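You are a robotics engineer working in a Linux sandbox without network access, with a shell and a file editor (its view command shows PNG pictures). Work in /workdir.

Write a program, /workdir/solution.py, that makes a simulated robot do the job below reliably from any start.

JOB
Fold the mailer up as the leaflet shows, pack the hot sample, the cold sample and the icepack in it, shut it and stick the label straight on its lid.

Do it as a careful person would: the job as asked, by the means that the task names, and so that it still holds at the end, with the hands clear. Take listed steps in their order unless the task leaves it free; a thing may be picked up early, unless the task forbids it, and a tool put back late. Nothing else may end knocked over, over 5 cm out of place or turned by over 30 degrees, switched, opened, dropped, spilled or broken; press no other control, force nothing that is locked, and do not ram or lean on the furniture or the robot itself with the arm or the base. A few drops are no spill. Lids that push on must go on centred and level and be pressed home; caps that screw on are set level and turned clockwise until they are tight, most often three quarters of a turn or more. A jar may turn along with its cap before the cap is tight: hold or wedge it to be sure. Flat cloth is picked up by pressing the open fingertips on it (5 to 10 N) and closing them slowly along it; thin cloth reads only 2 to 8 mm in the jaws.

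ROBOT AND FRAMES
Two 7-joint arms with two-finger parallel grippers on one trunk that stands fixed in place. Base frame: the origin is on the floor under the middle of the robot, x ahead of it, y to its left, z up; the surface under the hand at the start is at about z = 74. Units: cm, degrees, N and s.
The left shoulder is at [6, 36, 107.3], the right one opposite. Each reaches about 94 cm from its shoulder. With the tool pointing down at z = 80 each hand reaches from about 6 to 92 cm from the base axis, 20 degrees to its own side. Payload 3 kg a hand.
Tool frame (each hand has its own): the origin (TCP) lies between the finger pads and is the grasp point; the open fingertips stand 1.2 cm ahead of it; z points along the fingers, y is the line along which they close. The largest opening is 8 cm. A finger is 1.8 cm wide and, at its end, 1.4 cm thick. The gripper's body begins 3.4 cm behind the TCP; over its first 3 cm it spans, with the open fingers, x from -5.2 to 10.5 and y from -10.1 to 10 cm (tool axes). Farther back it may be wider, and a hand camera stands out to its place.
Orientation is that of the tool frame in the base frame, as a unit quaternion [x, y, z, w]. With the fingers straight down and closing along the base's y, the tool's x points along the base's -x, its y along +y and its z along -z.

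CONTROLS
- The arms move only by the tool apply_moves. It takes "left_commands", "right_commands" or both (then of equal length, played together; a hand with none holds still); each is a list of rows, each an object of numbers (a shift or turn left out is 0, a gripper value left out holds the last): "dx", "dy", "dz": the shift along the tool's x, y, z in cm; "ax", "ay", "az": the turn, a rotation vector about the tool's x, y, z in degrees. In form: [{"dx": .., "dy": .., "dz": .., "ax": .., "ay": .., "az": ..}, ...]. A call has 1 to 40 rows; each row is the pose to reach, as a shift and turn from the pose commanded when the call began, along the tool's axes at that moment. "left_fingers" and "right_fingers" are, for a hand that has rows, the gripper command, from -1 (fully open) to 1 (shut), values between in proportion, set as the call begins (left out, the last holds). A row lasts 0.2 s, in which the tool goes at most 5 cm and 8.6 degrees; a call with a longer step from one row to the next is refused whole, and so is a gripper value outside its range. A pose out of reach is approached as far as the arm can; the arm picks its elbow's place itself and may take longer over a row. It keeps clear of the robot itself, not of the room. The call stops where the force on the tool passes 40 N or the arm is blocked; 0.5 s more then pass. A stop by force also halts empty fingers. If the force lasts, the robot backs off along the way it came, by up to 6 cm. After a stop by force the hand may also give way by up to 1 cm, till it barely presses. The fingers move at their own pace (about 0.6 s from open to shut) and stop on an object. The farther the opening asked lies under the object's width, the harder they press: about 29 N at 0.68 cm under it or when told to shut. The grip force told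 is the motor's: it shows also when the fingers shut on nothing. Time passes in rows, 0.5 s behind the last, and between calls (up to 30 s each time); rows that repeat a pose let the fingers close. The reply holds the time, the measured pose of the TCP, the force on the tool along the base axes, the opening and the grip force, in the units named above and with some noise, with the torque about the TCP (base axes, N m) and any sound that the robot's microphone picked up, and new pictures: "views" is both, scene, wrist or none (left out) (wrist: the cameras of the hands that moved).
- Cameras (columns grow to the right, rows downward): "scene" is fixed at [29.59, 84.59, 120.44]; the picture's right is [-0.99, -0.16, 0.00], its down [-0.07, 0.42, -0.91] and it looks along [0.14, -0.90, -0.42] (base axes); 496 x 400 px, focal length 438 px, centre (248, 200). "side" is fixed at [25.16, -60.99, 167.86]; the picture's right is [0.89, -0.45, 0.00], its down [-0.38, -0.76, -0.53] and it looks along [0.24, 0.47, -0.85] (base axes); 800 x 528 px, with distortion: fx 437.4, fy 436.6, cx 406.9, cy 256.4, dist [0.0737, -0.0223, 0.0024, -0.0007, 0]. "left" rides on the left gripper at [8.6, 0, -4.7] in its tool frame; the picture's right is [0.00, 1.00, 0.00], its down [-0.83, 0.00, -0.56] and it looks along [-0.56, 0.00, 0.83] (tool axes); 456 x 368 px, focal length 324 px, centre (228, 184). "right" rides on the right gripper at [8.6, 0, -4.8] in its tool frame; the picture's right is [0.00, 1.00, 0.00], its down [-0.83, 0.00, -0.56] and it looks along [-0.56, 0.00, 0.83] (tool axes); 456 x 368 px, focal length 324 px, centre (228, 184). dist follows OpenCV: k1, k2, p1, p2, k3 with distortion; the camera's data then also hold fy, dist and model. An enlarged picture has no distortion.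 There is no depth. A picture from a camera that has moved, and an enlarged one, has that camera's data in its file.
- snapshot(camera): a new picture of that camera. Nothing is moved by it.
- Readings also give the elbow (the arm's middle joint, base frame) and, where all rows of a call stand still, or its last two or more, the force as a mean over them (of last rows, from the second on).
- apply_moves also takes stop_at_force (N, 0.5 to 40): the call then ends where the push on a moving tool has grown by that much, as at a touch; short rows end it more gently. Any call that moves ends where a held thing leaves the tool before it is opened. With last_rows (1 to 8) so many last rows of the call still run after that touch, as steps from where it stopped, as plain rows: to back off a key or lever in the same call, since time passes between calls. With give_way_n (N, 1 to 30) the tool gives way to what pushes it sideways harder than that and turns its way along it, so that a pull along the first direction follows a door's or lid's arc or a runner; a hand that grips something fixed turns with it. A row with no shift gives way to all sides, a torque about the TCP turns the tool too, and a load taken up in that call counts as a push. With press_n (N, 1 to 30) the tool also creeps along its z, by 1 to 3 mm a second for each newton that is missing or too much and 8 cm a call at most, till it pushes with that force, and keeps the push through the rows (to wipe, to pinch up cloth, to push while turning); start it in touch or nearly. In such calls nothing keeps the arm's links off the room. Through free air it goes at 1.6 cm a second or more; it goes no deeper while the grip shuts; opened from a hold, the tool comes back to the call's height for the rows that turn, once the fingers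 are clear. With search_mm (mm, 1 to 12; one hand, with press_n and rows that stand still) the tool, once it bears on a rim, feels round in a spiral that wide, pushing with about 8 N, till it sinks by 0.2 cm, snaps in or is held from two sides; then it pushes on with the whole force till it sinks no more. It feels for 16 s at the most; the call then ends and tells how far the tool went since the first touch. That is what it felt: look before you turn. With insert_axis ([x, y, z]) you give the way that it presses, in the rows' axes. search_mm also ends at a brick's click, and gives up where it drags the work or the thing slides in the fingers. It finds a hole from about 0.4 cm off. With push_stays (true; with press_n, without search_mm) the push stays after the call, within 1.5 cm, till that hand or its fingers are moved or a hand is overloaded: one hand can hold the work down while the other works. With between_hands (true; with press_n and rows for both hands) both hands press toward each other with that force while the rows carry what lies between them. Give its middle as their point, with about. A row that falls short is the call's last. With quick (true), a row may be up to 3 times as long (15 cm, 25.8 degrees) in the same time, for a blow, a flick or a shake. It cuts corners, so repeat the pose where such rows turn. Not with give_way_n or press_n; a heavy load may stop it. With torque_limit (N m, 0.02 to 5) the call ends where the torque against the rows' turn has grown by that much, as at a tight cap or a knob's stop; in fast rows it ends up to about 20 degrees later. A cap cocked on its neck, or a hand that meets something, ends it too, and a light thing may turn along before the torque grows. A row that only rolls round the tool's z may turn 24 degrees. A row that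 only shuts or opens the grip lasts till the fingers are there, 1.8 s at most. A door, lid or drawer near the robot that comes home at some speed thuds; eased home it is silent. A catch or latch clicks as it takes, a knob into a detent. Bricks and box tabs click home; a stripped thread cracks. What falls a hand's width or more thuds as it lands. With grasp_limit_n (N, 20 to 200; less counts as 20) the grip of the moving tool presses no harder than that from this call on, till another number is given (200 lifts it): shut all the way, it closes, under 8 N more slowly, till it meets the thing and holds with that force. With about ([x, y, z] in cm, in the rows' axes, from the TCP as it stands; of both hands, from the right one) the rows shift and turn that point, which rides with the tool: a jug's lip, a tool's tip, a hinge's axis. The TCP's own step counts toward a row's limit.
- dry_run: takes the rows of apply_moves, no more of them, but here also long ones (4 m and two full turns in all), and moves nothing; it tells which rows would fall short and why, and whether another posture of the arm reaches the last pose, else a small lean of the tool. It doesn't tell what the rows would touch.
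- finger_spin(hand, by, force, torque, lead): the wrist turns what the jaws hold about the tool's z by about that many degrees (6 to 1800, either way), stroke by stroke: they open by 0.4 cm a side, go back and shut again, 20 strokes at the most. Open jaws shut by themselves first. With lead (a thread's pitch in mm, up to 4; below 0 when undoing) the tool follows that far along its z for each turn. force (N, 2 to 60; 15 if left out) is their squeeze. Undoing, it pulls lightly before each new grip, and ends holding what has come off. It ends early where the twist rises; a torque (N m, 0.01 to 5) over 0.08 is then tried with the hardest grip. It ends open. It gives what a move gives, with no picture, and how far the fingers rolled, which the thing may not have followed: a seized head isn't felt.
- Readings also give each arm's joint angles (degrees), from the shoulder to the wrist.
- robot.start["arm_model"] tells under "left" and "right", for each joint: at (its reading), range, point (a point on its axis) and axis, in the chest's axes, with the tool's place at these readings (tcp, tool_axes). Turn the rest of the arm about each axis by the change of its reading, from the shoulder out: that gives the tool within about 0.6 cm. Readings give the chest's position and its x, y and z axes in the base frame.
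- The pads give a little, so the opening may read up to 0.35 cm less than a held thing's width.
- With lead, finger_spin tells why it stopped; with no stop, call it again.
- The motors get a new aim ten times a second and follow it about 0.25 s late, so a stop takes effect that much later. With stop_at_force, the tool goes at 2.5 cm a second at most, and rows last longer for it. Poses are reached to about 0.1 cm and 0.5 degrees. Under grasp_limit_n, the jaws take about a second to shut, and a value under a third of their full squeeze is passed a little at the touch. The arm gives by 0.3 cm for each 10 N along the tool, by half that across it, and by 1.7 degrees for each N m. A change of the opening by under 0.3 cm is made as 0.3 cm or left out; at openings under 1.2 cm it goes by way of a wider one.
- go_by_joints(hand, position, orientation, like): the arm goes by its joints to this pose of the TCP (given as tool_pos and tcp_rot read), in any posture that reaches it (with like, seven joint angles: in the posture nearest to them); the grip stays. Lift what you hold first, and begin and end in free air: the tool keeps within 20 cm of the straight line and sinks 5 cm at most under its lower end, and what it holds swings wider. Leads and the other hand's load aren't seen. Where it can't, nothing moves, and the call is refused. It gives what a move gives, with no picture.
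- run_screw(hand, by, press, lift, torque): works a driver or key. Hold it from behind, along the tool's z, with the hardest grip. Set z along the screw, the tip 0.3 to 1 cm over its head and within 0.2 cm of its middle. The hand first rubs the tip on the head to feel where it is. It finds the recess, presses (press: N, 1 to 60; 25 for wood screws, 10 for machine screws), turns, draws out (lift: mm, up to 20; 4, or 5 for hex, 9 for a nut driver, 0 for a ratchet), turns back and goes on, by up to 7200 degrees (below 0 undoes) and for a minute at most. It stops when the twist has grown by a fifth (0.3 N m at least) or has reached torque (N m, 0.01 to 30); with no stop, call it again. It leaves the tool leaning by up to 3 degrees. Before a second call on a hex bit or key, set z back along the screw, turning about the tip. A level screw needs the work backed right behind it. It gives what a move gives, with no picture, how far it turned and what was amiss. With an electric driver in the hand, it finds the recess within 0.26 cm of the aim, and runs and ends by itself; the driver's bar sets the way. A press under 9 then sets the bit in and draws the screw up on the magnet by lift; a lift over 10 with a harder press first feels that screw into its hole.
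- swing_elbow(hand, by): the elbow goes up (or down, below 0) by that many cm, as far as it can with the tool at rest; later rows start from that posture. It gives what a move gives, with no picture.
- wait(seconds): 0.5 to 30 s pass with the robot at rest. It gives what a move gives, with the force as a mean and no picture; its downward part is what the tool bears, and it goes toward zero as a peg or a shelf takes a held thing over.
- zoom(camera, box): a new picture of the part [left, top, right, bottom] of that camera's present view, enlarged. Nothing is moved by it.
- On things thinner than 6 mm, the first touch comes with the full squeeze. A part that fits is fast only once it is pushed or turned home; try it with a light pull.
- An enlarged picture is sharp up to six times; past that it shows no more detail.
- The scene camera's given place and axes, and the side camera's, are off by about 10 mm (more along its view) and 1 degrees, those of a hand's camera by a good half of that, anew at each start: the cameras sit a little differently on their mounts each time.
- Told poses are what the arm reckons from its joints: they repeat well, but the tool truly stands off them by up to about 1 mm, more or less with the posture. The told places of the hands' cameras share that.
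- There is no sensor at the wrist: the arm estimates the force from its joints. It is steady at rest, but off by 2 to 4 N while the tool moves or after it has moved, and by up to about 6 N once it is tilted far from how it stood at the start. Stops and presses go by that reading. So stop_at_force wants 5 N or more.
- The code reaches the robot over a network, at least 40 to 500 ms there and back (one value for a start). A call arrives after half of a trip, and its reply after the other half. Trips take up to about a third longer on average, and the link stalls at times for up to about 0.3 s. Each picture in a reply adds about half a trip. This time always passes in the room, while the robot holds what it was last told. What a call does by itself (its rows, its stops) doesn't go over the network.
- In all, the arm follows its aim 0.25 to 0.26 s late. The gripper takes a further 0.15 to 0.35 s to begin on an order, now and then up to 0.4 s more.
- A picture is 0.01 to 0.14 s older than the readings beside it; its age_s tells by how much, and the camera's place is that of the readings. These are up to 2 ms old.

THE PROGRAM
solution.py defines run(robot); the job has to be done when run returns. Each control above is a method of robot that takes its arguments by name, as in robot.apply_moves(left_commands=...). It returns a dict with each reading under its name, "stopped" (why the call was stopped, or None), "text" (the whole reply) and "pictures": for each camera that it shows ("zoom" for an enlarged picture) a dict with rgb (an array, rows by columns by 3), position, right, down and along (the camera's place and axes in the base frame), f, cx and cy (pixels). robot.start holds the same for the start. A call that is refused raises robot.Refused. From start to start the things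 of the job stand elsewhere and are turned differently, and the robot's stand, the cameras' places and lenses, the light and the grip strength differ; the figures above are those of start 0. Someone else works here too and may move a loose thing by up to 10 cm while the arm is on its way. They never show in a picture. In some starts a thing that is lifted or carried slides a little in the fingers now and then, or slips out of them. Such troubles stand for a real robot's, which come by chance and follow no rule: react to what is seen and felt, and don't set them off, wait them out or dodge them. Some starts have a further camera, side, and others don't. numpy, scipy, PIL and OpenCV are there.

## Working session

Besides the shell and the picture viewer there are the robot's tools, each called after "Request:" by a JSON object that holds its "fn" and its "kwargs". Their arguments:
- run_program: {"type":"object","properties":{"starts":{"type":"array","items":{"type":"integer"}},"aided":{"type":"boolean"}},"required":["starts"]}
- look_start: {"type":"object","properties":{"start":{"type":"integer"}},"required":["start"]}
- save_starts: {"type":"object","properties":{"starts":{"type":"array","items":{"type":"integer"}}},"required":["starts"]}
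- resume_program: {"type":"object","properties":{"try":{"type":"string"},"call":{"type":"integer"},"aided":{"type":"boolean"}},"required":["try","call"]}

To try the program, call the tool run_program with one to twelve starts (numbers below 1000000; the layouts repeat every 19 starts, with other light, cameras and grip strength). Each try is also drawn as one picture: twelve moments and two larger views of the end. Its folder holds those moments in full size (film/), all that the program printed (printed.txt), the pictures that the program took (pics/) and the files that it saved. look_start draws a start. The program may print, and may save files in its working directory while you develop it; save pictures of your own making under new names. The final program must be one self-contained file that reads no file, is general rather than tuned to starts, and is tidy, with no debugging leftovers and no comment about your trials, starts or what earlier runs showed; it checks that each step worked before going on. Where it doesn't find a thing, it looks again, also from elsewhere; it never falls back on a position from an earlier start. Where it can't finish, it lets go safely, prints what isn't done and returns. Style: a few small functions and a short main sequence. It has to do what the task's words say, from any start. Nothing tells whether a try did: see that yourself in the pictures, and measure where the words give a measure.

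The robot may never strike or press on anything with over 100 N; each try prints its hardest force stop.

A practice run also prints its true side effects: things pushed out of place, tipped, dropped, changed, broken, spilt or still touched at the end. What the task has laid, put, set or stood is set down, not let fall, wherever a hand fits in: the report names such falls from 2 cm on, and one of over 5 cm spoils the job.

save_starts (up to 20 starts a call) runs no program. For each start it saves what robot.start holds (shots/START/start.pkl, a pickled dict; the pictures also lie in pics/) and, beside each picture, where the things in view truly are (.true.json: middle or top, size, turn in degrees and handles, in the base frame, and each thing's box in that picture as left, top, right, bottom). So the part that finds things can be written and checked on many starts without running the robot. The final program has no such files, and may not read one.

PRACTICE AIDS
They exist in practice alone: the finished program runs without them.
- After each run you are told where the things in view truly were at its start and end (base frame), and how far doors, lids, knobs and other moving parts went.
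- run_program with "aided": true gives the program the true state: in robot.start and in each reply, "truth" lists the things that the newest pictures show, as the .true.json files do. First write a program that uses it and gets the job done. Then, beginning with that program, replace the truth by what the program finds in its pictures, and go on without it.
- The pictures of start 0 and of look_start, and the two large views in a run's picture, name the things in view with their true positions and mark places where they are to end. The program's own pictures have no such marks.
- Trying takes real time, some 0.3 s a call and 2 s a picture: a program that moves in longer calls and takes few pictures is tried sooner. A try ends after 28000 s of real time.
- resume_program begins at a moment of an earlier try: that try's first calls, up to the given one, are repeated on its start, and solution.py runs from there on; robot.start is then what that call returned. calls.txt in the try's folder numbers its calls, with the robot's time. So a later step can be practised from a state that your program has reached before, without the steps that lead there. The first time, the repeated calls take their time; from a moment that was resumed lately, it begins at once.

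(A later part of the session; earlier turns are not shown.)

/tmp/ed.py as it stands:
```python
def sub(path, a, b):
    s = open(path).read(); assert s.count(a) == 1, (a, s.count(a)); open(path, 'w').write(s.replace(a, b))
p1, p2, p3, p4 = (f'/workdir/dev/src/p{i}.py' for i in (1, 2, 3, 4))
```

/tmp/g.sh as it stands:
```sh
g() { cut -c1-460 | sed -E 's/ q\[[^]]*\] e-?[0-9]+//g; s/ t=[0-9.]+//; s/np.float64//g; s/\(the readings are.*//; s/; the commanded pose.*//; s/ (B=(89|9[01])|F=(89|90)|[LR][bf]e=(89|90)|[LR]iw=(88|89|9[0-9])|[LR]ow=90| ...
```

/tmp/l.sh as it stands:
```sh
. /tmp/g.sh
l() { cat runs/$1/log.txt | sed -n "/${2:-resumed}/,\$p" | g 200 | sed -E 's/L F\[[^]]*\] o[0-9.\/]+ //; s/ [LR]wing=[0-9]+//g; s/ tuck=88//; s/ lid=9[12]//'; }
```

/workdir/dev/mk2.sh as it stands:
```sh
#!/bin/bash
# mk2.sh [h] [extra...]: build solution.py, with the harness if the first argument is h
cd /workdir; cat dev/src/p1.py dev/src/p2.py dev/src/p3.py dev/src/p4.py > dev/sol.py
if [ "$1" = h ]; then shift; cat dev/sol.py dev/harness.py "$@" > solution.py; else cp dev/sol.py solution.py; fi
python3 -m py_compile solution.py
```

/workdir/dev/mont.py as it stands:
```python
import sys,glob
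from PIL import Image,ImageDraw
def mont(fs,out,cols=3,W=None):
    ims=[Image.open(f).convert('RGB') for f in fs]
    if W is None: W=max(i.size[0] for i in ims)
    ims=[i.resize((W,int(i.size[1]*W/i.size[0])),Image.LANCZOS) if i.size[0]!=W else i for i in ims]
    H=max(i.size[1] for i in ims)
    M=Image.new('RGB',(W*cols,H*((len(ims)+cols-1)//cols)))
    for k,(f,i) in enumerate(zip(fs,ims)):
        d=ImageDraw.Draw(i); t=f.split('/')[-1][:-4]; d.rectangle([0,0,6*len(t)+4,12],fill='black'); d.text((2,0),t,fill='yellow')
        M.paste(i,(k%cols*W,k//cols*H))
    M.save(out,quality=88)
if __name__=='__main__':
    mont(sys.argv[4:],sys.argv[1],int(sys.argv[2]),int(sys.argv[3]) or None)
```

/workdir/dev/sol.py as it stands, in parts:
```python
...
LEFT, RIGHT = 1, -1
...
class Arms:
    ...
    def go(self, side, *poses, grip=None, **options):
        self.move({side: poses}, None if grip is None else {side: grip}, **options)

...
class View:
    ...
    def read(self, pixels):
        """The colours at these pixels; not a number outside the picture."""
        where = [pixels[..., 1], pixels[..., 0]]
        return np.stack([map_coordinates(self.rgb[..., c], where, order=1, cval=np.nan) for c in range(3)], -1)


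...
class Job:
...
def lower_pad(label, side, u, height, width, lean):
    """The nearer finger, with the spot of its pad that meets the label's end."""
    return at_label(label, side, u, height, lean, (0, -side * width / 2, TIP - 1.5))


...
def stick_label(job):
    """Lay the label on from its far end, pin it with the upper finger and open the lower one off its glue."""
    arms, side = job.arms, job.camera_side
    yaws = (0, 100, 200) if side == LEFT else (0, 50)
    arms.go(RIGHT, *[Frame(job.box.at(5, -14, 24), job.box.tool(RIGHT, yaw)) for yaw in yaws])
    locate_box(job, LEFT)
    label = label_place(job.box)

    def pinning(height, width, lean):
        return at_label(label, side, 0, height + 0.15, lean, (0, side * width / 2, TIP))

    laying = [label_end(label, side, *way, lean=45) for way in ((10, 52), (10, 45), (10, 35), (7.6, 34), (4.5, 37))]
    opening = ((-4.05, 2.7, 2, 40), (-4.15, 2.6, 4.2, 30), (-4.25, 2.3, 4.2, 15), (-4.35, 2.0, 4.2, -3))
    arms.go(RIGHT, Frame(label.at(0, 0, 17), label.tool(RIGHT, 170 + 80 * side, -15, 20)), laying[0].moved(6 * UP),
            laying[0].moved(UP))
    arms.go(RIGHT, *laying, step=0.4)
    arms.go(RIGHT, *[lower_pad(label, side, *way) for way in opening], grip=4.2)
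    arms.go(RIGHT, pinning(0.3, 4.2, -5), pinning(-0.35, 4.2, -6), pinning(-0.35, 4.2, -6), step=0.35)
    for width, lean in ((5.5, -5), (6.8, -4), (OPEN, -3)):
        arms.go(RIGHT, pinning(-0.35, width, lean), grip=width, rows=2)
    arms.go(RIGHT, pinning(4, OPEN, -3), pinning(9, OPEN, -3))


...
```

View /tmp/m.jpg

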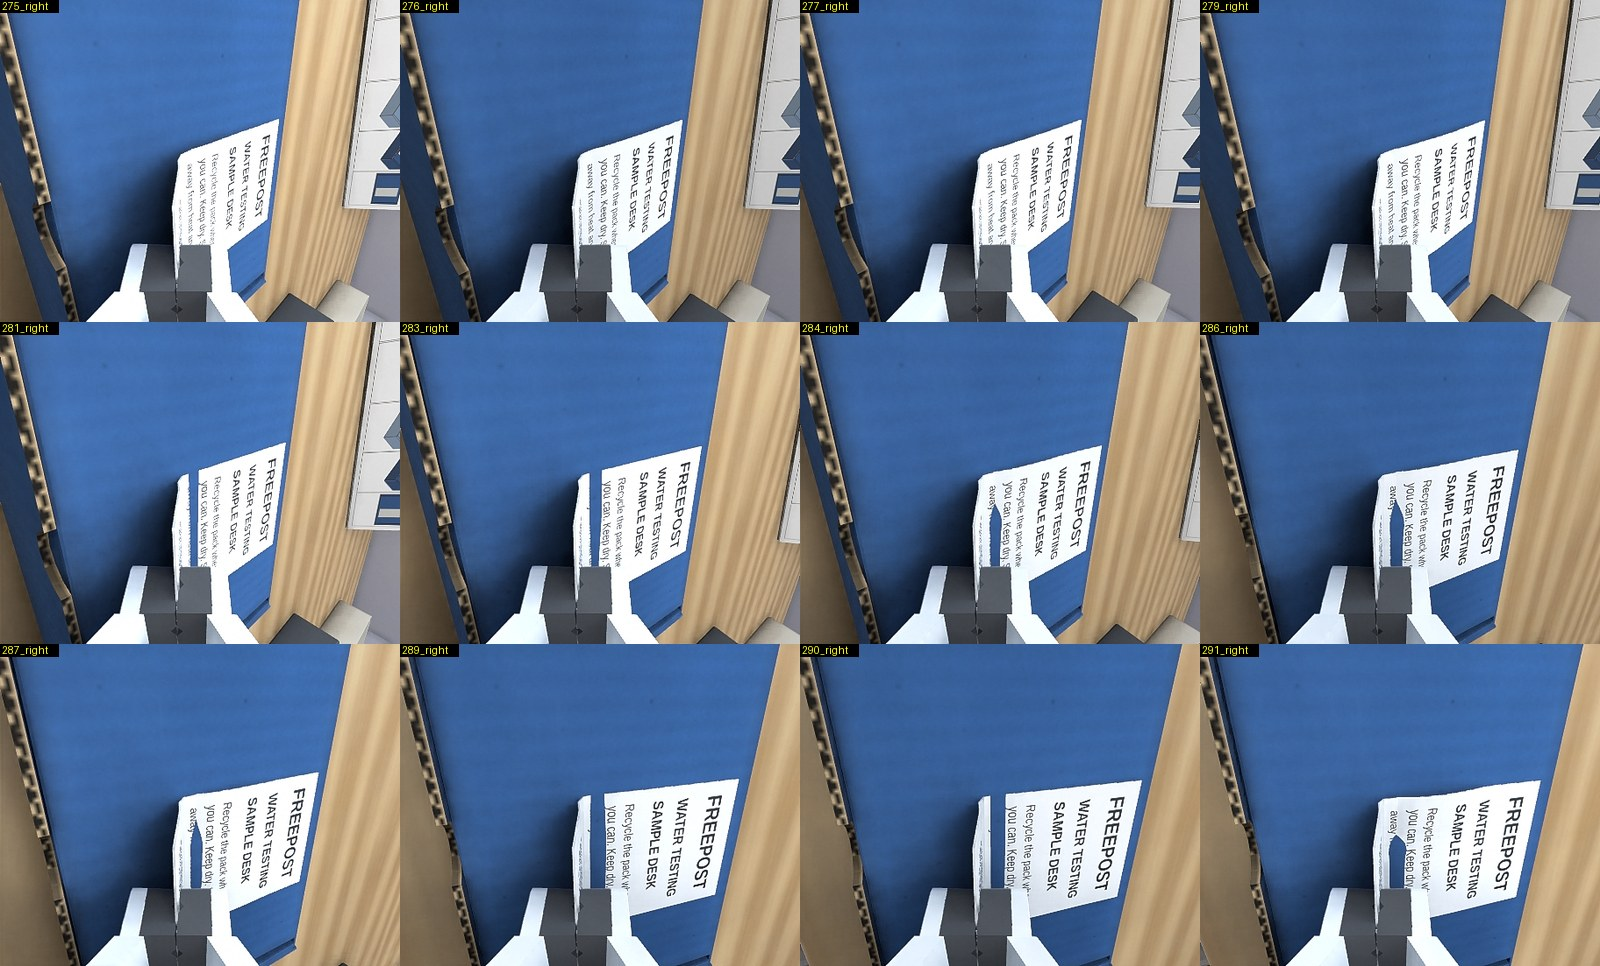

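```bash
cd /workdir; python3 - <<'E'
exec(open('/tmp/ed.py').read())
sub(p4, '''    opening = ((-4.05, 2.7, 2, 40), (-4.15, 2.6, 4.2, 30), (-4.25, 2.3, 4.2, 15), (-4.35, 2.0, 4.2, -3))
''', '')
sub(p4, '''    arms.go(RIGHT, *laying, step=0.4)
    arms.go(RIGHT, *[lower_pad(label, side, *way) for way in opening], grip=4.2)
    arms.go(RIGHT, pinning(0.3, 4.2, -5), pinning(-0.35, 4.2, -6), pinning(-0.35, 4.2, -6), step=0.35)
''', '''    arms.go(RIGHT, *laying, *[lower_pad(label, side, -4.2, 2.3, 0, 43)] * 4, step=0.4)
    for height, width, lean in ((2.4, 1.3, 42), (2.45, 2.3, 36), (2.45, 3.3, 28), (2.3, 4.2, 15), (2.0, 4.2, -3)):
        arms.go(RIGHT, lower_pad(label, side, -4.25, height, width, lean), grip=width, rows=2)
    arms.go(RIGHT, pinning(0.3, 4.2, -5), pinning(-0.35, 4.2, -6), pinning(-0.35, 4.2, -6), step=0.35)
''')
sub(p4, '''"""Lay the label on from its far end, pin it with the upper finger and open the lower one off its glue."""''',
 '''"""Lay the label on until its far half sticks, pin it with the upper finger and open the lower one off its glue."""''')
E
cat > dev/x4.py <<'E'

WATCH = ('stick_label',)
FORCE = ('114_start44', 15, 15)
E
dev/mk2.sh h dev/x4.py; awk 'length>120' dev/sol.py
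```

```text
(no output)
```

Request:
{"fn": "resume_program", "kwargs": {"try": "113_start44", "call": 228, "aided": true}}

```text
start 44: the program ran to its end; ended at 509 s after 32 calls; force stops 0; side effects: none; picture: runs/119_start44/film.png
truly, at the start (base frame, cm): mailer middle [49.0, -3.7, 74.1], turned -80.0 degrees; hot sample middle [56.5, 39.3, 75.2], turned 95.0 degrees; mailer inside top [49.4, -3.6, 74.3], turned -80.0 degrees; cold sample middle [49.1, 38.2, 75.2], turned 98.0 degrees; icepack middle [41.7, 37.1, 75.2], turned 101.0 degrees; label middle [63.1, -39.0, 81.5], turned -88.0 degrees; mailer right outer wall middle [51.3, -17.0, 74.1], turned to -0.0 degrees (shut 90.0, open 0.0); mailer right wall top middle [51.9, -20.5, 74.1], turned to 0.0 degrees (shut 90.0, open 0.0); mailer right back ear middle [59.9, -14.6, 74.1], turned to 0.0 degrees (shut 90.0, open 0.0); mailer right inner wall middle [52.5, -23.8, 74.1], turned to 0.0 degrees (shut 90.0, open 0.0); mailer right front ear middle [42.3, -17.7, 74.1], turned to -0.0 degrees (shut 90.0, open 0.0); mailer back wall middle [57.9, -2.2, 74.1], turned to -0.0 degrees (shut 90.0, open 0.0); mailer front wall middle [40.1, -5.3, 74.1], turned to 0.0 degrees (shut 90.0, open 0.0); sample tray middle [49.1, 38.2, 74.4], turned 98.0 degrees; mailer right lid wing middle [68.7, -12.0, 74.1], turned to 0.0 degrees (shut 90.0, open 0.0); mailer lid middle [66.7, -0.7, 74.1], turned to -0.0 degrees (shut 90.0, open 0.0)
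truly, at the end (base frame, cm): label middle [46.2, -1.1, 80.4], turned -91.0 degrees; mailer left wall top middle [46.3, 10.7, 80.5], turned to 82.8 degrees (shut 90.0, open 0.0); mailer right wall top middle [45.9, -9.4, 80.5], turned to 84.1 degrees (shut 90.0, open 0.0); mailer left outer wall middle [46.3, 11.0, 77.3], turned to 89.6 degrees (shut 90.0, open 0.0); mailer left lid wing middle [46.3, 9.4, 77.9], turned to 100.9 degrees (shut 90.0, open 0.0); mailer right outer wall middle [45.9, -9.7, 77.3], turned to 89.6 degrees (shut 90.0, open 0.0); mailer left inner wall middle [46.3, 10.3, 77.4], turned to 96.5 degrees (shut 90.0, open 0.0); mailer right lid wing middle [46.0, -8.0, 77.9], turned to 103.1 degrees (shut 90.0, open 0.0); mailer right inner wall middle [45.9, -9.0, 77.4], turned to 95.2 degrees (shut 90.0, open 0.0); mailer lid middle [46.1, 0.6, 80.2], turned to 91.5 degrees (shut 90.0, open 0.0); sample tray middle [49.1, 38.2, 74.4], turned 98.0 degrees; mailer front wall middle [40.1, 0.8, 77.3], turned to 89.3 degrees (shut 90.0, open 0.0); mailer tuck flap middle [40.4, 0.8, 77.2], turned to 88.1 degrees (shut 90.0, open 0.0); mailer back wall middle [51.9, 0.5, 77.3], turned to 90.8 degrees (shut 90.0, open 0.0); label feeder middle [66.4, -38.8, 77.7], turned -88.0 degrees
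truly, parts that move: mailer right outer wall turns from 90 (shut) to 0 (open) degrees: -0 at the start, -0 to 89.6 on the way, 89.6 at the end; mailer right wall top turns from 90 (shut) to 0 (open) degrees: 0 at the start, 0 to 84.1 on the way, 84.1 at the end; mailer right back ear turns from 90 (shut) to 0 (open) degrees: 0 at the start, 0 to 89.5 on the way, 89.5 at the end; mailer right inner wall turns from 90 (shut) to 0 (open) degrees: 0 at the start, 0 to 95.3 on the way, 95.2 at the end; mailer right front ear turns from 90 (shut) to 0 (open) degrees: -0 at the start, -0 to -0 on the way, -0 at the end; mailer back wall turns from 90 (shut) to 0 (open) degrees: -0 at the start, -0 to 91.2 on the way, 90.8 at the end; mailer front wall turns from 90 (shut) to 0 (open) degrees: 0 at the start, 0 to 89.3 on the way, 89.3 at the end; mailer right lid wing turns from 90 (shut) to 0 (open) degrees: 0 at the start, 0 to 103.2 on the way, 103.1 at the end
```

```bash
cd /workdir; . /tmp/l.sh; l 119_start44; python3 dev/mont.py /tmp/m.jpg 4 400 $(ls runs/119_start44/pics/*_right.png | tail -14 | head -12)
```

```text
resumed 15 114_start44
  2 stick_label:1193 R* F[0, 1, -1] o0.03/41 tuck=89 box[-0.9  0.1  0.1] 0.3 LAB[50.6, -13.7, 93.4]/-161.0/90 
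   fit [45.78  0.66 -1.01] 1.0 err[ 0.08  0.06 -0.01]
  4 stick_label:1201 R* F[2, -1, -1] o0.03/41  LAB[47.8, -1.2, 85.5]/-91.0/53 
  5 stick_label:1203 R* F[1, 0, 2] o0.03/41 tuck=89  LAB[46.0, -1.1, 81.6]/-91.0/3 
  6 stick_label:1205 R* F[0, -1, -2] o1.33/0 tuck=89  LAB[46.1, -1.1, 81.7]/-91.0/1 
  7 stick_label:1205 R* F[0, 1, -1] o2.33/0 tuck=89  LAB[46.1, -1.1, 81.8]/-91.0/3 
  8 stick_label:1205 R* F[0, 0, -1] o3.33/0 tuck=89  LAB[46.1, -1.1, 81.8]/-91.0/2 
  9 stick_label:1205 R* F[0, 0, 0] o4.24/0 tuck=89  LAB[46.1, -1.0, 81.7]/-91.0/0 
  10 stick_label:1205 R* F[0, 0, 2] o4.24/0 tuck=89  LAB[46.2, -1.0, 81.5]/-91.0/2 
  11 stick_label:1206 R* F[-3, -1, 10] o4.21/0  LAB[46.3, -1.1, 81.6]/-91.0/2 
  12 stick_label:1208 R* F[3, 3, 6] o5.54/1  LAB[46.0, -1.0, 80.4]/-91.0/2 
  13 stick_label:1208 R* F[4, 0, 8] o6.86/2  LAB[46.1, -1.0, 80.4]/-91.0/2 
  14 stick_label:1208 R* F[4, 1, 7] o8.0/1  LAB[46.2, -1.1, 80.4]/-91.0/2 
  15 stick_label:1209 R* F[-1, 1, -1] o7.97/0  LAB[46.1, -1.1, 80.4]/-91.0/2 
STEP 15 stick the label on call=15  lab[ 0.3 -1.8  6.4]/-90/2 ((33.5), (45.8), (0.7))
18 regroup:230 R* F[-2, 1, -3] o7.97/0  LAB[46.1, -1.1, 80.4]/-91.0/2 
  19 press_label:1221 R* F[1, 0, 1] o0.0/32  LAB[46.1, -1.1, 80.4]/-91.0/2 
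  20 press_label:1222 R* F[-1, 1, -2] o0.0/32  LAB[46.2, -1.1, 80.4]/-91.0/2 
  21 press_label:1221 R* F[0, 0, 0] o0.0/32  LAB[46.2, -1.1, 80.4]/-91.0/2 
  22 press_label:1222 R* F[0, 0, -1] o0.0/32  LAB[46.2, -1.1, 80.4]/-91.0/2 
  23 press_label:1221 R* F[1, -1, 0] o0.0/32  LAB[46.2, -1.1, 80.4]/-91.0/2 
  24 press_label:1222 R* F[0, 0, -3] o0.0/32  LAB[46.2, -1.1, 80.4]/-91.0/2 
  25 press_label:1223 R* F[1, 0, -2] o8.0/0  LAB[46.2, -1.1, 80.4]/-91.0/2 
   fit [46.16  0.7  -1.04] 1.0 err[ 0.46  0.1  -0.04]
   find label [46.22 -1.07 -1.04] 0.9 err[ 0.02  0.03 -0.04]
STEP 16 press the label on call=30  lab[ 0.1 -1.8  6.4]/-90/2 ((33.5), (46.2), (0.7))
```

View /tmp/m.jpg

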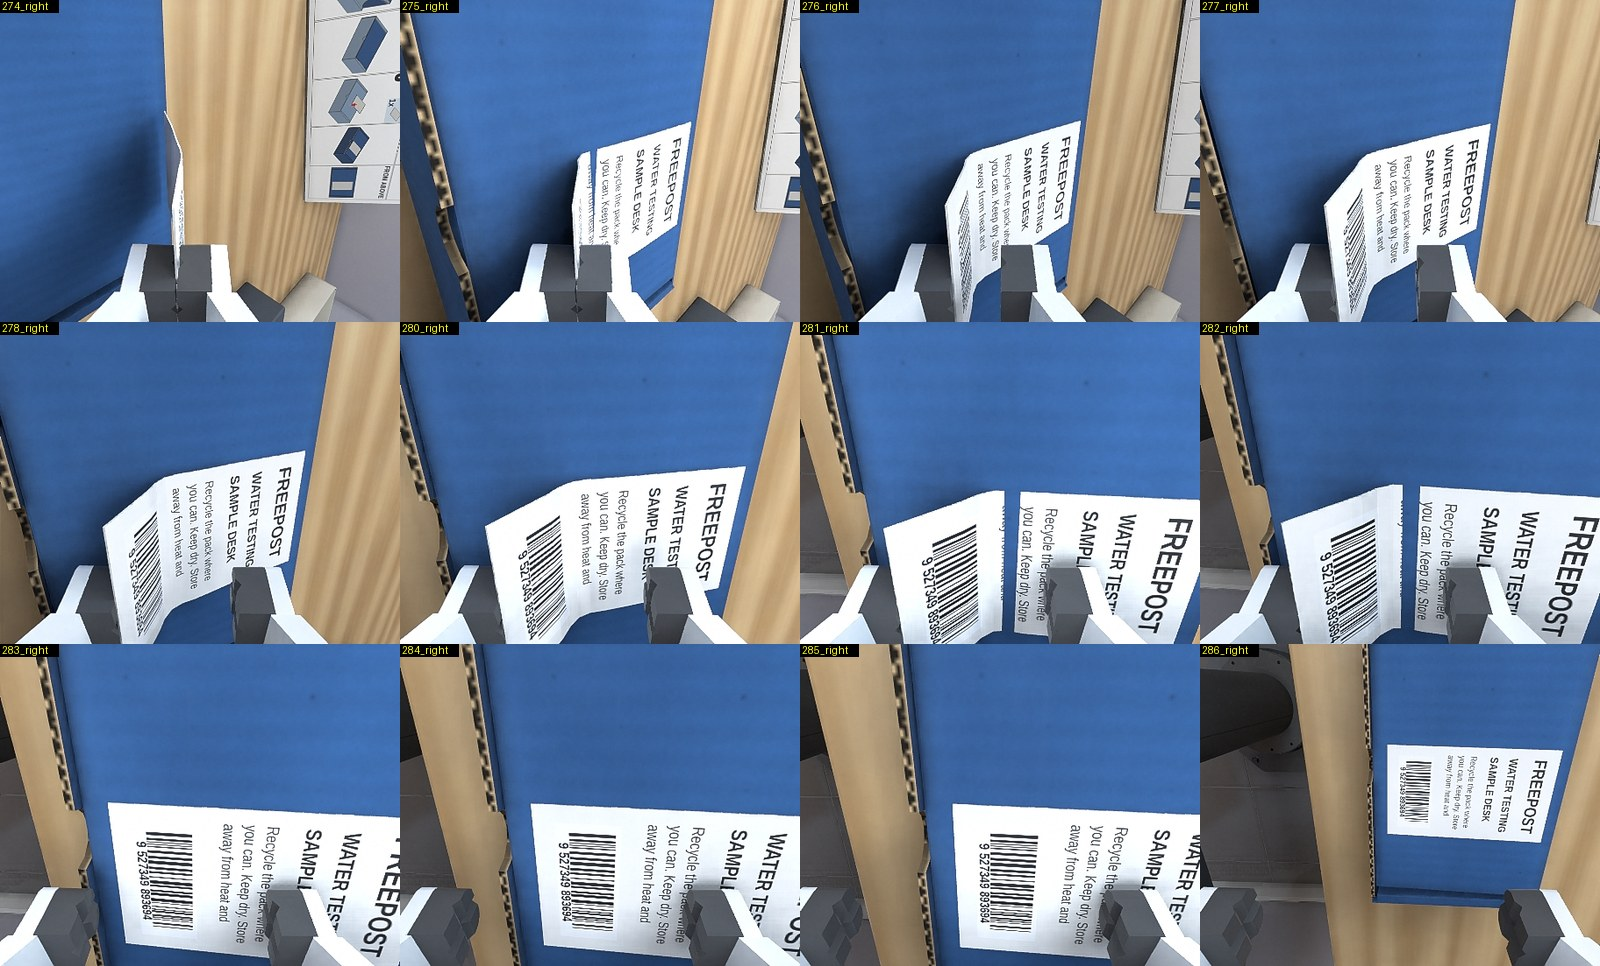

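```bash
cd /workdir; cat > dev/x4.py <<'E'

WATCH = ('reach_down', 'feel')
FORCE = ('114_start41', 8, 8)
LAST = 11
E
dev/mk2.sh h dev/x4.py
```

```text
(no output)
```

Request:
{"fn": "resume_program", "kwargs": {"try": "113_start41", "call": 162, "aided": true}}

```text
start 41: the program ran to its end; ended at 677 s after 173 calls; force stops 1, the hardest at 40 N; side effects: none; picture: runs/120_start41/film.png
truly, at the start (base frame, cm): mailer middle [50.0, 1.9, 74.1], turned -124.0 degrees; hot sample middle [54.6, 34.7, 75.2], turned 76.0 degrees; mailer inside top [50.3, 1.7, 74.3], turned -124.0 degrees; cold sample middle [47.2, 36.1, 75.2], turned 79.0 degrees; icepack middle [39.9, 37.5, 75.2], turned 82.0 degrees; label middle [58.4, -32.2, 81.5], turned -110.0 degrees; sample tray middle [47.2, 36.1, 74.4], turned 79.0 degrees; mailer right lid wing middle [58.6, -17.7, 74.1], turned to 0.0 degrees (shut 90.0, open 0.0); mailer lid middle [64.9, -8.0, 74.1], turned to -0.0 degrees (shut 90.0, open 0.0); label feeder middle [61.5, -33.3, 77.7], turned -110.0 degrees; mailer right back ear middle [50.4, -13.5, 74.1], turned to 0.0 degrees (shut 90.0, open 0.0); mailer tuck flap middle [72.0, -12.7, 74.1], turned to -0.0 degrees (shut 90.0, open 0.0); mailer back wall middle [57.5, -3.1, 74.1], turned to -0.0 degrees (shut 90.0, open 0.0); mailer left front ear middle [49.5, 17.4, 74.1], turned to -0.0 degrees (shut 90.0, open 0.0); mailer left inner wall middle [61.3, 18.9, 74.1], turned to 0.0 degrees (shut 90.0, open 0.0); mailer right outer wall middle [42.5, -9.3, 74.1], turned to -0.0 degrees (shut 90.0, open 0.0)
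truly, at the end (base frame, cm): mailer middle [46.0, 0.1, 74.1], turned -90.0 degrees; hot sample middle [46.5, -4.4, 75.1], turned -179.0 degrees; mailer inside top [46.4, 0.1, 74.3], turned -90.0 degrees; cold sample middle [43.8, 36.4, 75.2], turned 87.0 degrees; icepack middle [37.3, 37.6, 75.2], turned 80.0 degrees; label middle [58.4, -32.2, 81.5], turned -110.0 degrees; sample tray middle [46.7, 36.1, 74.4], turned 80.0 degrees; mailer left lid wing middle [53.9, 11.7, 85.9], turned to 0.3 degrees (shut 90.0, open 0.0); mailer right lid wing middle [53.9, -11.4, 85.9], turned to 0.1 degrees (shut 90.0, open 0.0); mailer left wall top middle [46.0, 10.2, 80.5], turned to 81.3 degrees (shut 90.0, open 0.0); mailer left outer wall middle [46.0, 10.5, 77.3], turned to 89.6 degrees (shut 90.0, open 0.0); mailer left front ear middle [42.7, 10.2, 77.2], turned to 89.5 degrees (shut 90.0, open 0.0); mailer left inner wall middle [46.0, 9.8, 77.5], turned to 98.0 degrees (shut 90.0, open 0.0); mailer left back ear middle [49.3, 10.1, 77.2], turned to 89.5 degrees (shut 90.0, open 0.0); mailer tuck flap middle [54.0, 0.1, 93.4], turned to 60.8 degrees (shut 90.0, open 0.0); mailer right wall top middle [45.9, -9.9, 80.5], turned to 82.2 degrees (shut 90.0, open 0.0)
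truly, parts that move: mailer right lid wing turns from 90 (shut) to 0 (open) degrees: 0 at the start, -1.2 to 0.1 on the way, 0.1 at the end; mailer lid turns from 90 (shut) to 0 (open) degrees: -0 at the start, -39.9 to 5 on the way, -18.9 at the end; mailer right back ear turns from 90 (shut) to 0 (open) degrees: 0 at the start, 0 to 156.3 on the way, 89.5 at the end; mailer tuck flap turns from 90 (shut) to 0 (open) degrees: -0 at the start, -0.2 to 118.4 on the way, 60.8 at the end; mailer back wall turns from 90 (shut) to 0 (open) degrees: -0 at the start, -0 to 138 on the way, 89.2 at the end; mailer left front ear turns from 90 (shut) to 0 (open) degrees: -0 at the start, -0 to 168.3 on the way, 89.5 at the end; mailer left inner wall turns from 90 (shut) to 0 (open) degrees: 0 at the start, 0 to 109.2 on the way, 98 at the end; mailer right outer wall turns from 90 (shut) to 0 (open) degrees: -0 at the start, -0.9 to 90.4 on the way, 89.6 at the end
missed pack the hot sample the fingers did not get down beside the hot sample
missed pack the hot sample it slipped from the fingers
missed pack the cold sample the fingers did not get down beside the cold sample
missed pack the cold sample the fingers did not get down beside the cold sample
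missed pack the cold sample the fingers did not get down beside the cold sample
missed pack the cold sample the fingers did not get down beside the cold sample
FAILED pack the cold sample Missed('the fingers did not get down beside the cold sample')
```

```bash
cd /workdir; . /tmp/l.sh; cat runs/120_start41/log.txt | g 170 | sed -E 's/ R F\[[^]]*\] o[0-9.\/]+//; s/ tuck=[0-9]+//; s/box\[.*\] [-0-9.]+//' | head -70
```

```text
resumed 8 114_start41
  2 pack:975 L F[0, 0, -1] o7.7/0 R* F[0, 0, 0] o7.99/0   
3 search:570 L* F[0, 0, 0] o7.99/0 lid=-19   
   find hot sample [52.4  37.14 76.  ] 0.73 err[-0.2   0.14  0.  ]
5 pick_up:933 L* F[0, 0, 1] o6.18/0   
   find hot sample [52.61 37.36 75.  ] 0.83 err[ 0.01  0.36 -1.  ]
7 pick_up:937 L* F[0, 0, 1] o6.18/0   
8 feel:225 L* F[0, -1, 1] o6.18/0   !!["stopped in row 5 (left hand): the force on the tool changed by as much as was ask
MISSED pack the hot sample the fingers did not get down beside the hot sample
  9 withdraw:245 L* F[-1, 0, 0] o7.7/0   
  10 withdraw:245 L F[0, 0, 0] o7.7/0 R* F[-1, 1, 0] o7.99/0   
  11 pack:975 L F[0, 0, 0] o7.7/0 R* F[1, 0, 0] o7.99/0   
12 newly_filled:967 L* F[-1, 3, 1] o7.99/0 lid=-19   
   filled False []
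14 search:570 L* F[1, 2, 0] o7.99/0 lid=-19   
   find hot sample [52.45 37.14 76.  ] 0.72 err[-0.15  0.14  0.  ]
16 pick_up:933 L* F[0, 2, 0] o6.18/0   
   find hot sample [52.66 37.36 75.  ] 0.83 err[ 0.06  0.36 -1.  ]
18 pick_up:937 L* F[0, 0, 0] o6.18/0   
19 feel:225 L* F[0, 2, 1] o6.18/0   !!["stopped in row 5 (left hand): the force on the tool changed by as much as was ask
20 reach_down:907 L* F[-1, 1, 6] o6.2/1   
21 reach_down:907 L* F[3, 0, 7] o7.94/0   
22 reach_down:908 L* F[0, 0, 1] o8.01/0   
23 reach_down:909 L* F[0, 0, 1] o6.2/0   
24 feel:225 L* F[0, 0, 1] o6.2/0   !!["stopped in row 5 (left hand): the force on the tool changed by as much as was aske
25 reach_down:907 L* F[-2, -1, 6] o6.25/2   
26 reach_down:907 L* F[2, 0, 5] o7.96/0   
27 reach_down:908 L* F[1, -1, -1] o8.01/0   
28 reach_down:909 L* F[1, -1, -1] o6.2/0   
29 feel:225 L* F[-1, 1, 1] o6.2/0   !!["stopped in row 5 (left hand): the force on the tool changed by as much as was ask
30 reach_down:907 L* F[-1, 0, 6] o6.23/1   
31 reach_down:907 L* F[0, 0, 6] o8.01/0   
32 reach_down:908 L* F[1, 0, 0] o8.01/0   
33 reach_down:909 L* F[1, 0, 0] o6.2/0   
34 feel:225 L* F[0, 0, 1] o6.2/0   
35 pick_up:940 L* F[0, 0, 1] o6.2/0   
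36 pick_up:941 L* F[0, 0, 1] o3.94/29   
37 pick_up:945 L* F[0, 0, 0] o2.95/0   !!['stopped in row 6 (left hand): the held thing left the tool
MISSED pack the hot sample it slipped from the fingers
  38 withdraw:245 L* F[1, 0, 0] o4.51/0   
  39 withdraw:245 L F[0, 0, 0] o4.51/0 R* F[0, 0, 0] o7.99/0   
  40 pack:975 L F[0, 1, 0] o4.51/0 R* F[0, 1, 1] o7.99/0   
41 newly_filled:967 L* F[-1, 0, -1] o8.01/0 lid=-19   
   filled False []
43 search:570 L* F[-1, 2, 1] o8.01/0 lid=-19   
   find hot sample [51.31 38.27 88.  ] 0.74 err[-0.09  0.17  2.  ]
45 pick_up:933 L* F[1, 0, 0] o6.2/0   
   find hot sample [51.37 38.48 86.  ] 0.81 err[-0.03  0.38 -0.  ]
47 pick_up:937 L* F[-1, -1, 1] o6.2/0   
48 feel:225 L* F[0, 1, 1] o6.2/0   !!["stopped in row 5 (left hand): the force on the tool changed by as much as was aske
49 reach_down:907 L* F[0, 1, 6] o6.2/1   
50 reach_down:907 L* F[2, 2, 6] o7.99/0   
51 reach_down:908 L* F[1, 1, 0] o8.01/0   
52 reach_down:909 L* F[0, 0, 0] o6.2/0   
53 feel:225 L* F[0, -1, 2] o6.2/0   !!["stopped in row 5 (left hand): the force on the tool changed by as much as was ask
54 reach_down:907 L* F[0, 0, 6] o6.2/0   
55 reach_down:907 L* F[0, 1, 6] o8.01/0   
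56 reach_down:908 L* F[0, 0, 0] o8.01/0   
57 reach_down:909 L* F[1, 0, 0] o6.2/0   
58 feel:225 L* F[0, 0, 1] o6.2/0   
59 pick_up:940 L* F[0, 0, 0] o6.2/0   
60 pick_up:941 L* F[0, 1, 0] o3.94/29   
61 pick_up:945 L* F[0, 0, 0] o3.94/29   
   fit [46.05  0.29  0.16] 0.77 err[0.05 0.19 0.16]
63 put_in:957 L* F[1, 0, 0] o3.94/29 lid=-19   
64 put_in:958 L* F[0, -2, 0] o3.94/29 lid=-19   
65 put_in:959 L* F[0, -1, 0] o4.64/0   
66 newly_filled:967 L* F[0, 2, 0] o8.01/0 lid=-19   
   filled True [-6.5, -6.0, -5.5, -5.0, -4.5, -4.0, -3.5, -3.0]
STEP 8 pack the hot sample call=67  lid=-19 hot[ 0.4 -4.7  1.1]/-179/0 ((33.5), (46.0), (0.3))
```

```bash
cd /workdir; cat runs/120_start41/log.txt | g 170 | sed -E 's/ R F\[[^]]*\] o[0-9.\/]+//; s/ tuck=[0-9]+//; s/box\[.*\] [-0-9.]+//' | tail -n +71 | grep -v ":90[89]" | cut -c1-100 | head -32; ls runs/120_start41/pics/*_left.png | wc -l;  ls runs/120_start41/pics/*_left.png | sed 's/.*\///' | tr '\n' ' '
```

```text
112
202_left.png 204_left.png 206_left.png 211_left.png 214_left.png 216_left.png 218_left.png 219_left.png 220_left.png 221_left.png 222_left.png 223_left.png 224_left.png 226_left.png 227_left.png 228_left.png 229_left.png 230_left.png 231_left.png 232_left.png 233_left.png 234_left.png 243_left.png 245_left.png 247_left.png 249_left.png 251_left.png 252_left.png 253_left.png 254_left.png 255_left.png 256_left.png 257_left.png 258_left.png 259_left.png 260_left.png 270_left.png 275_left.png 277_left.png 279_left.png 284_left.png 286_left.png 289_left.png 291_left.png 292_left.png 293_left.png 294_left.png 295_left.png 296_left.png 297_left.png 298_left.png 299_left.png 300_left.png 301_left.png 302_left.png 303_left.png 305_left.png 306_left.png 307_left.png 308_left.png 309_left.png 310_left.png 311_left.png 312_left.png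 317_left.png 319_left.png 322_left.png 324_left.png 325_left.png 326_left.png 327_left.png 328_left.png 329_left.png 330_left.png 331_left.png 332_left.png 333_left.png 334_left.png 335_left.png 336_left.png 338_left.png 339_left.png 340_left.png 341_left.png 342_left.png 343_left.png 344_left.png 345_left.png 350_left.png 352_left.png 355_left.png 357_left.png 358_left.png 359_left.png 360_left.png 361_left.png 362_left.png 363_left.png 364_left.png 365_left.png 366_left.png 367_left.png 368_left.png 369_left.png 370_left.png 371_left.png 372_left.png 373_left.png 375_left.png 376_left.png 377_left.png 378_left.png bash: g: command not found
```

```bash
cd /workdir; P=runs/120_start41/pics; python3 dev/mont.py /tmp/m.jpg 5 340 $P/{214,216,218,220,226,231,234,245,247,260,275,277,279,289,291,293,299,312,319,352}_left.png
```

```text
(no output)
```

View /tmp/m.jpg

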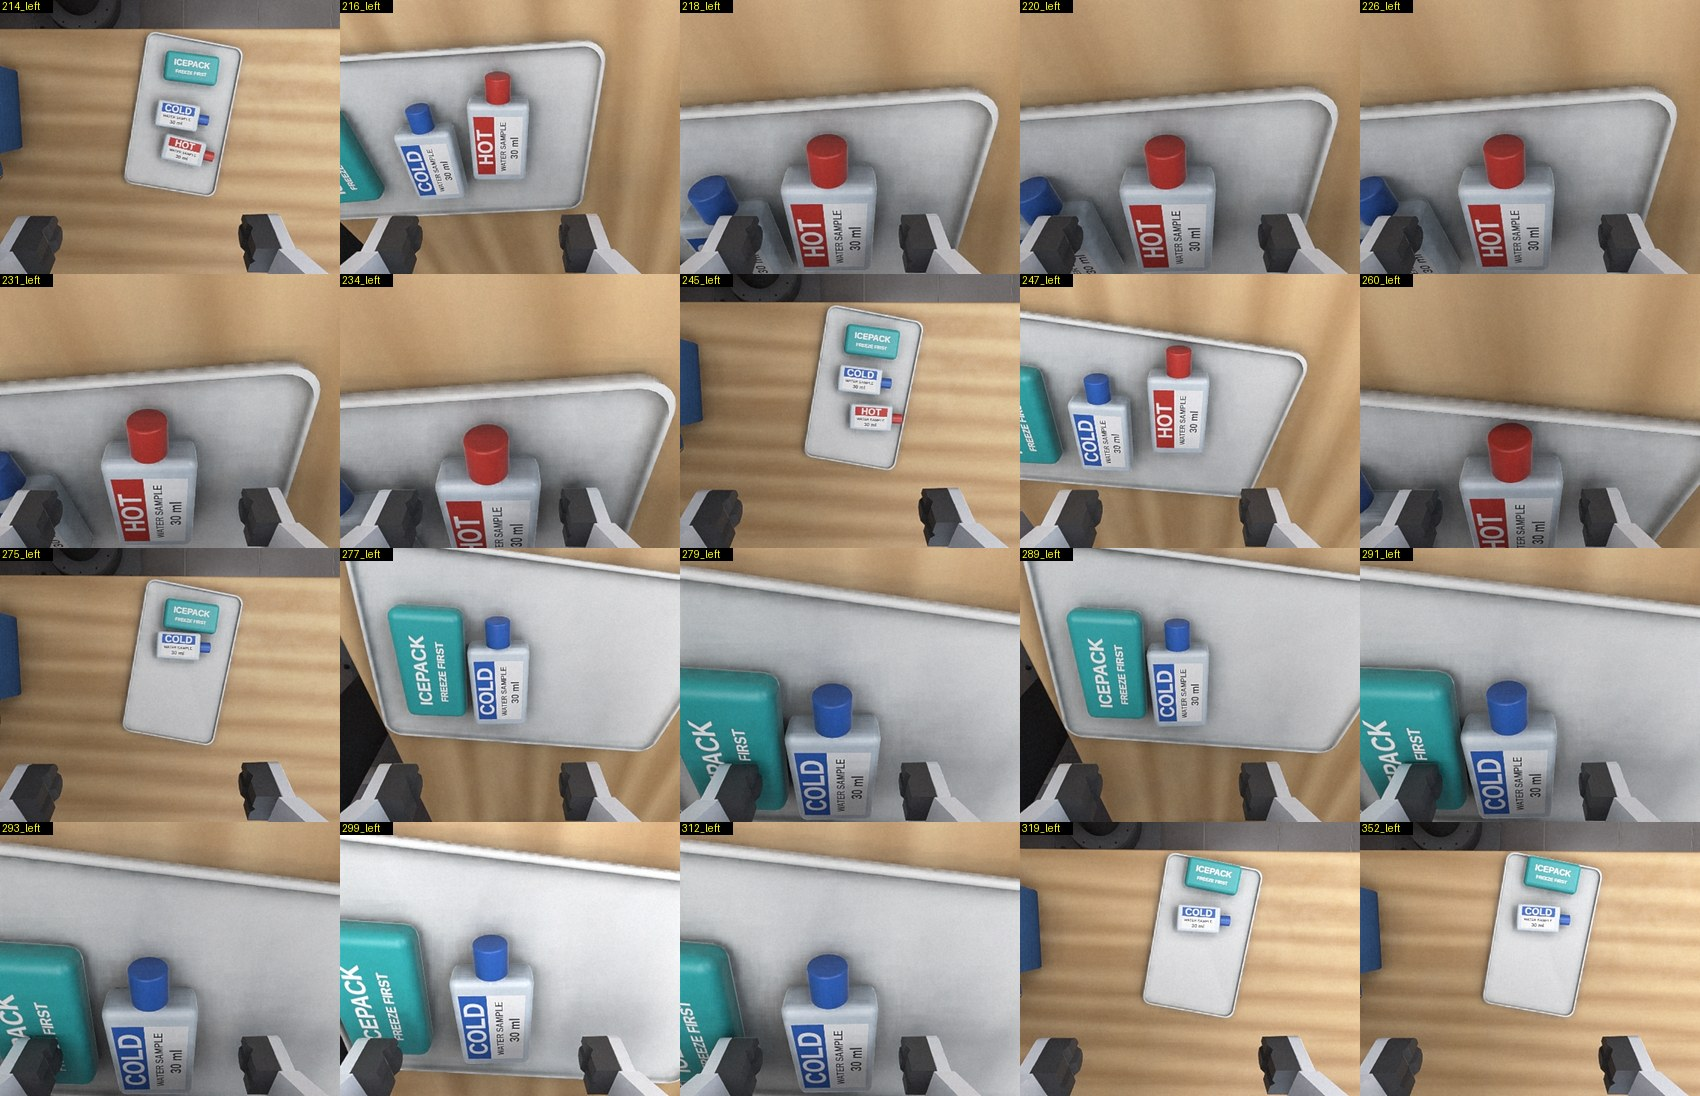

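```bash
cd /workdir; . /tmp/g.sh; sed -n '/STEP 8/,$p' runs/120_start41/log.txt | g 170 | sed -E 's/ R F\[[^]]*\] o[0-9.\/]+//; s/ tuck=[0-9]+//; s/box\[.*\] [-0-9.]+//' | grep -v ":90[89]" | cut -c1-90 | head -42; grep -h "stopped in row" runs/120_start41/log.txt | tail -3 | sed 's/.*!!//'
```

```text
STEP 8 pack the hot sample call=67  lid=-19 hot[ 0.4 -4.7  1.1]/-179/0 ((33.5), (46.0), (0
  70 pack:975 L F[1, 2, 0] o8.01/0 R* F[0, 0, -1] o7.99/0 lid=-19   
71 search:570 L* F[1, 0, 0] o8.01/0 lid=-19   
   find cold sample [44.17 36.38 86.  ] 0.93 err[-0.13 -0.02 -1.  ]
73 pick_up:933 L* F[1, 0, 0] o6.2/0   
   find cold sample [44.29 36.72 87.  ] 0.84 err[-0.01  0.32  0.  ]
75 pick_up:937 L* F[1, 0, 0] o6.2/0   
76 feel:225 L* F[-1, 1, 2] o6.2/0   !!["stopped in row 5 (left hand): the force on the too
MISSED pack the cold sample the fingers did not get down beside the cold sample
  77 withdraw:245 L* F[0, 1, 0] o7.7/0   
  78 withdraw:245 L F[0, 0, 0] o7.7/0 R* F[1, 1, -1] o7.99/0   
  79 pack:975 L F[0, 1, 0] o7.7/0 R* F[0, 0, 0] o7.99/0   
80 newly_filled:967 L* F[1, 2, -1] o8.01/0 lid=-19   
   filled False [-6.5, -6.0, -5.5, -5.0, -4.5, -4.0, -3.5, -3.0]
82 search:570 L* F[0, 2, 0] o8.01/0 lid=-19   
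   find cold sample [44.17 36.43 86.  ] 0.93 err[-0.13  0.03 -1.  ]
84 pick_up:933 L* F[2, 0, 0] o6.2/0   
   find cold sample [44.29 36.7  86.  ] 0.83 err[-0.01  0.3  -1.  ]
86 pick_up:937 L* F[0, 0, 1] o6.2/0   
87 feel:225 L* F[0, 1, 1] o6.18/0   !!["stopped in row 5 (left hand): the force on the too
88 reach_down:907 L* F[1, -2, 7] o6.18/0   
89 reach_down:907 L* F[0, 0, 5] o7.99/0   
92 feel:225 L* F[0, 1, 2] o6.18/0   !!["stopped in row 5 (left hand): the force on the too
93 reach_down:907 L* F[0, 0, 5] o6.18/0   
94 reach_down:907 L* F[0, 0, 5] o7.99/0   
97 feel:225 L* F[1, 0, 2] o6.18/0   !!["stopped in row 5 (left hand): the force on the too
98 reach_down:907 L* F[1, 0, 5] o6.18/0   
99 reach_down:907 L* F[1, 0, 6] o7.99/0   
102 feel:225 L* F[0, 1, 1] o6.18/0   !!["stopped in row 5 (left hand): the force on the to
103 reach_down:907 L* F[0, 1, 5] o6.18/0   
104 reach_down:907 L* F[2, 2, 7] o7.94/0   
107 feel:225 L* F[1, 0, 2] o6.18/0   !!["stopped in row 5 (left hand): the force on the to
MISSED pack the cold sample the fingers did not get down beside the cold sample
  108 withdraw:245 L* F[1, 0, -1] o7.7/0   
  109 withdraw:245 L F[0, 0, -1] o7.7/0 R* F[1, 0, 0] o7.99/0   
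  110 pack:975 L F[0, 0, 0] o7.7/0 R* F[1, 0, 0] o7.99/0   
111 newly_filled:967 L* F[0, 2, 0] o7.99/0 lid=-19   
   filled False [-6.5, -6.0, -5.5, -5.0, -4.5, -4.0, -3.5, -3.0]
113 search:570 L* F[1, 0, 0] o7.99/0 lid=-19   
   find cold sample [44.13 36.43 86.  ] 0.92 err[-0.17  0.03 -1.  ]
115 pick_up:933 L* F[1, 0, 0] o6.18/0   
   find cold sample [44.24 36.7  86.  ] 0.83 err[-0.06  0.3  -1.  ]
["stopped in row 5 (left hand): the force on the tool changed by as much as was asked; the commanded pose now lies on the row's line, as far along as the tool got"]
["stopped in row 5 (left hand): the force on the tool changed by as much as was asked; the commanded pose now lies on the row's line, as far along as the tool got"]
["stopped in row 5 (left hand): the force on the tool changed by as much as was asked; the commanded pose now lies on the row's line, as far along as the tool got"]
```

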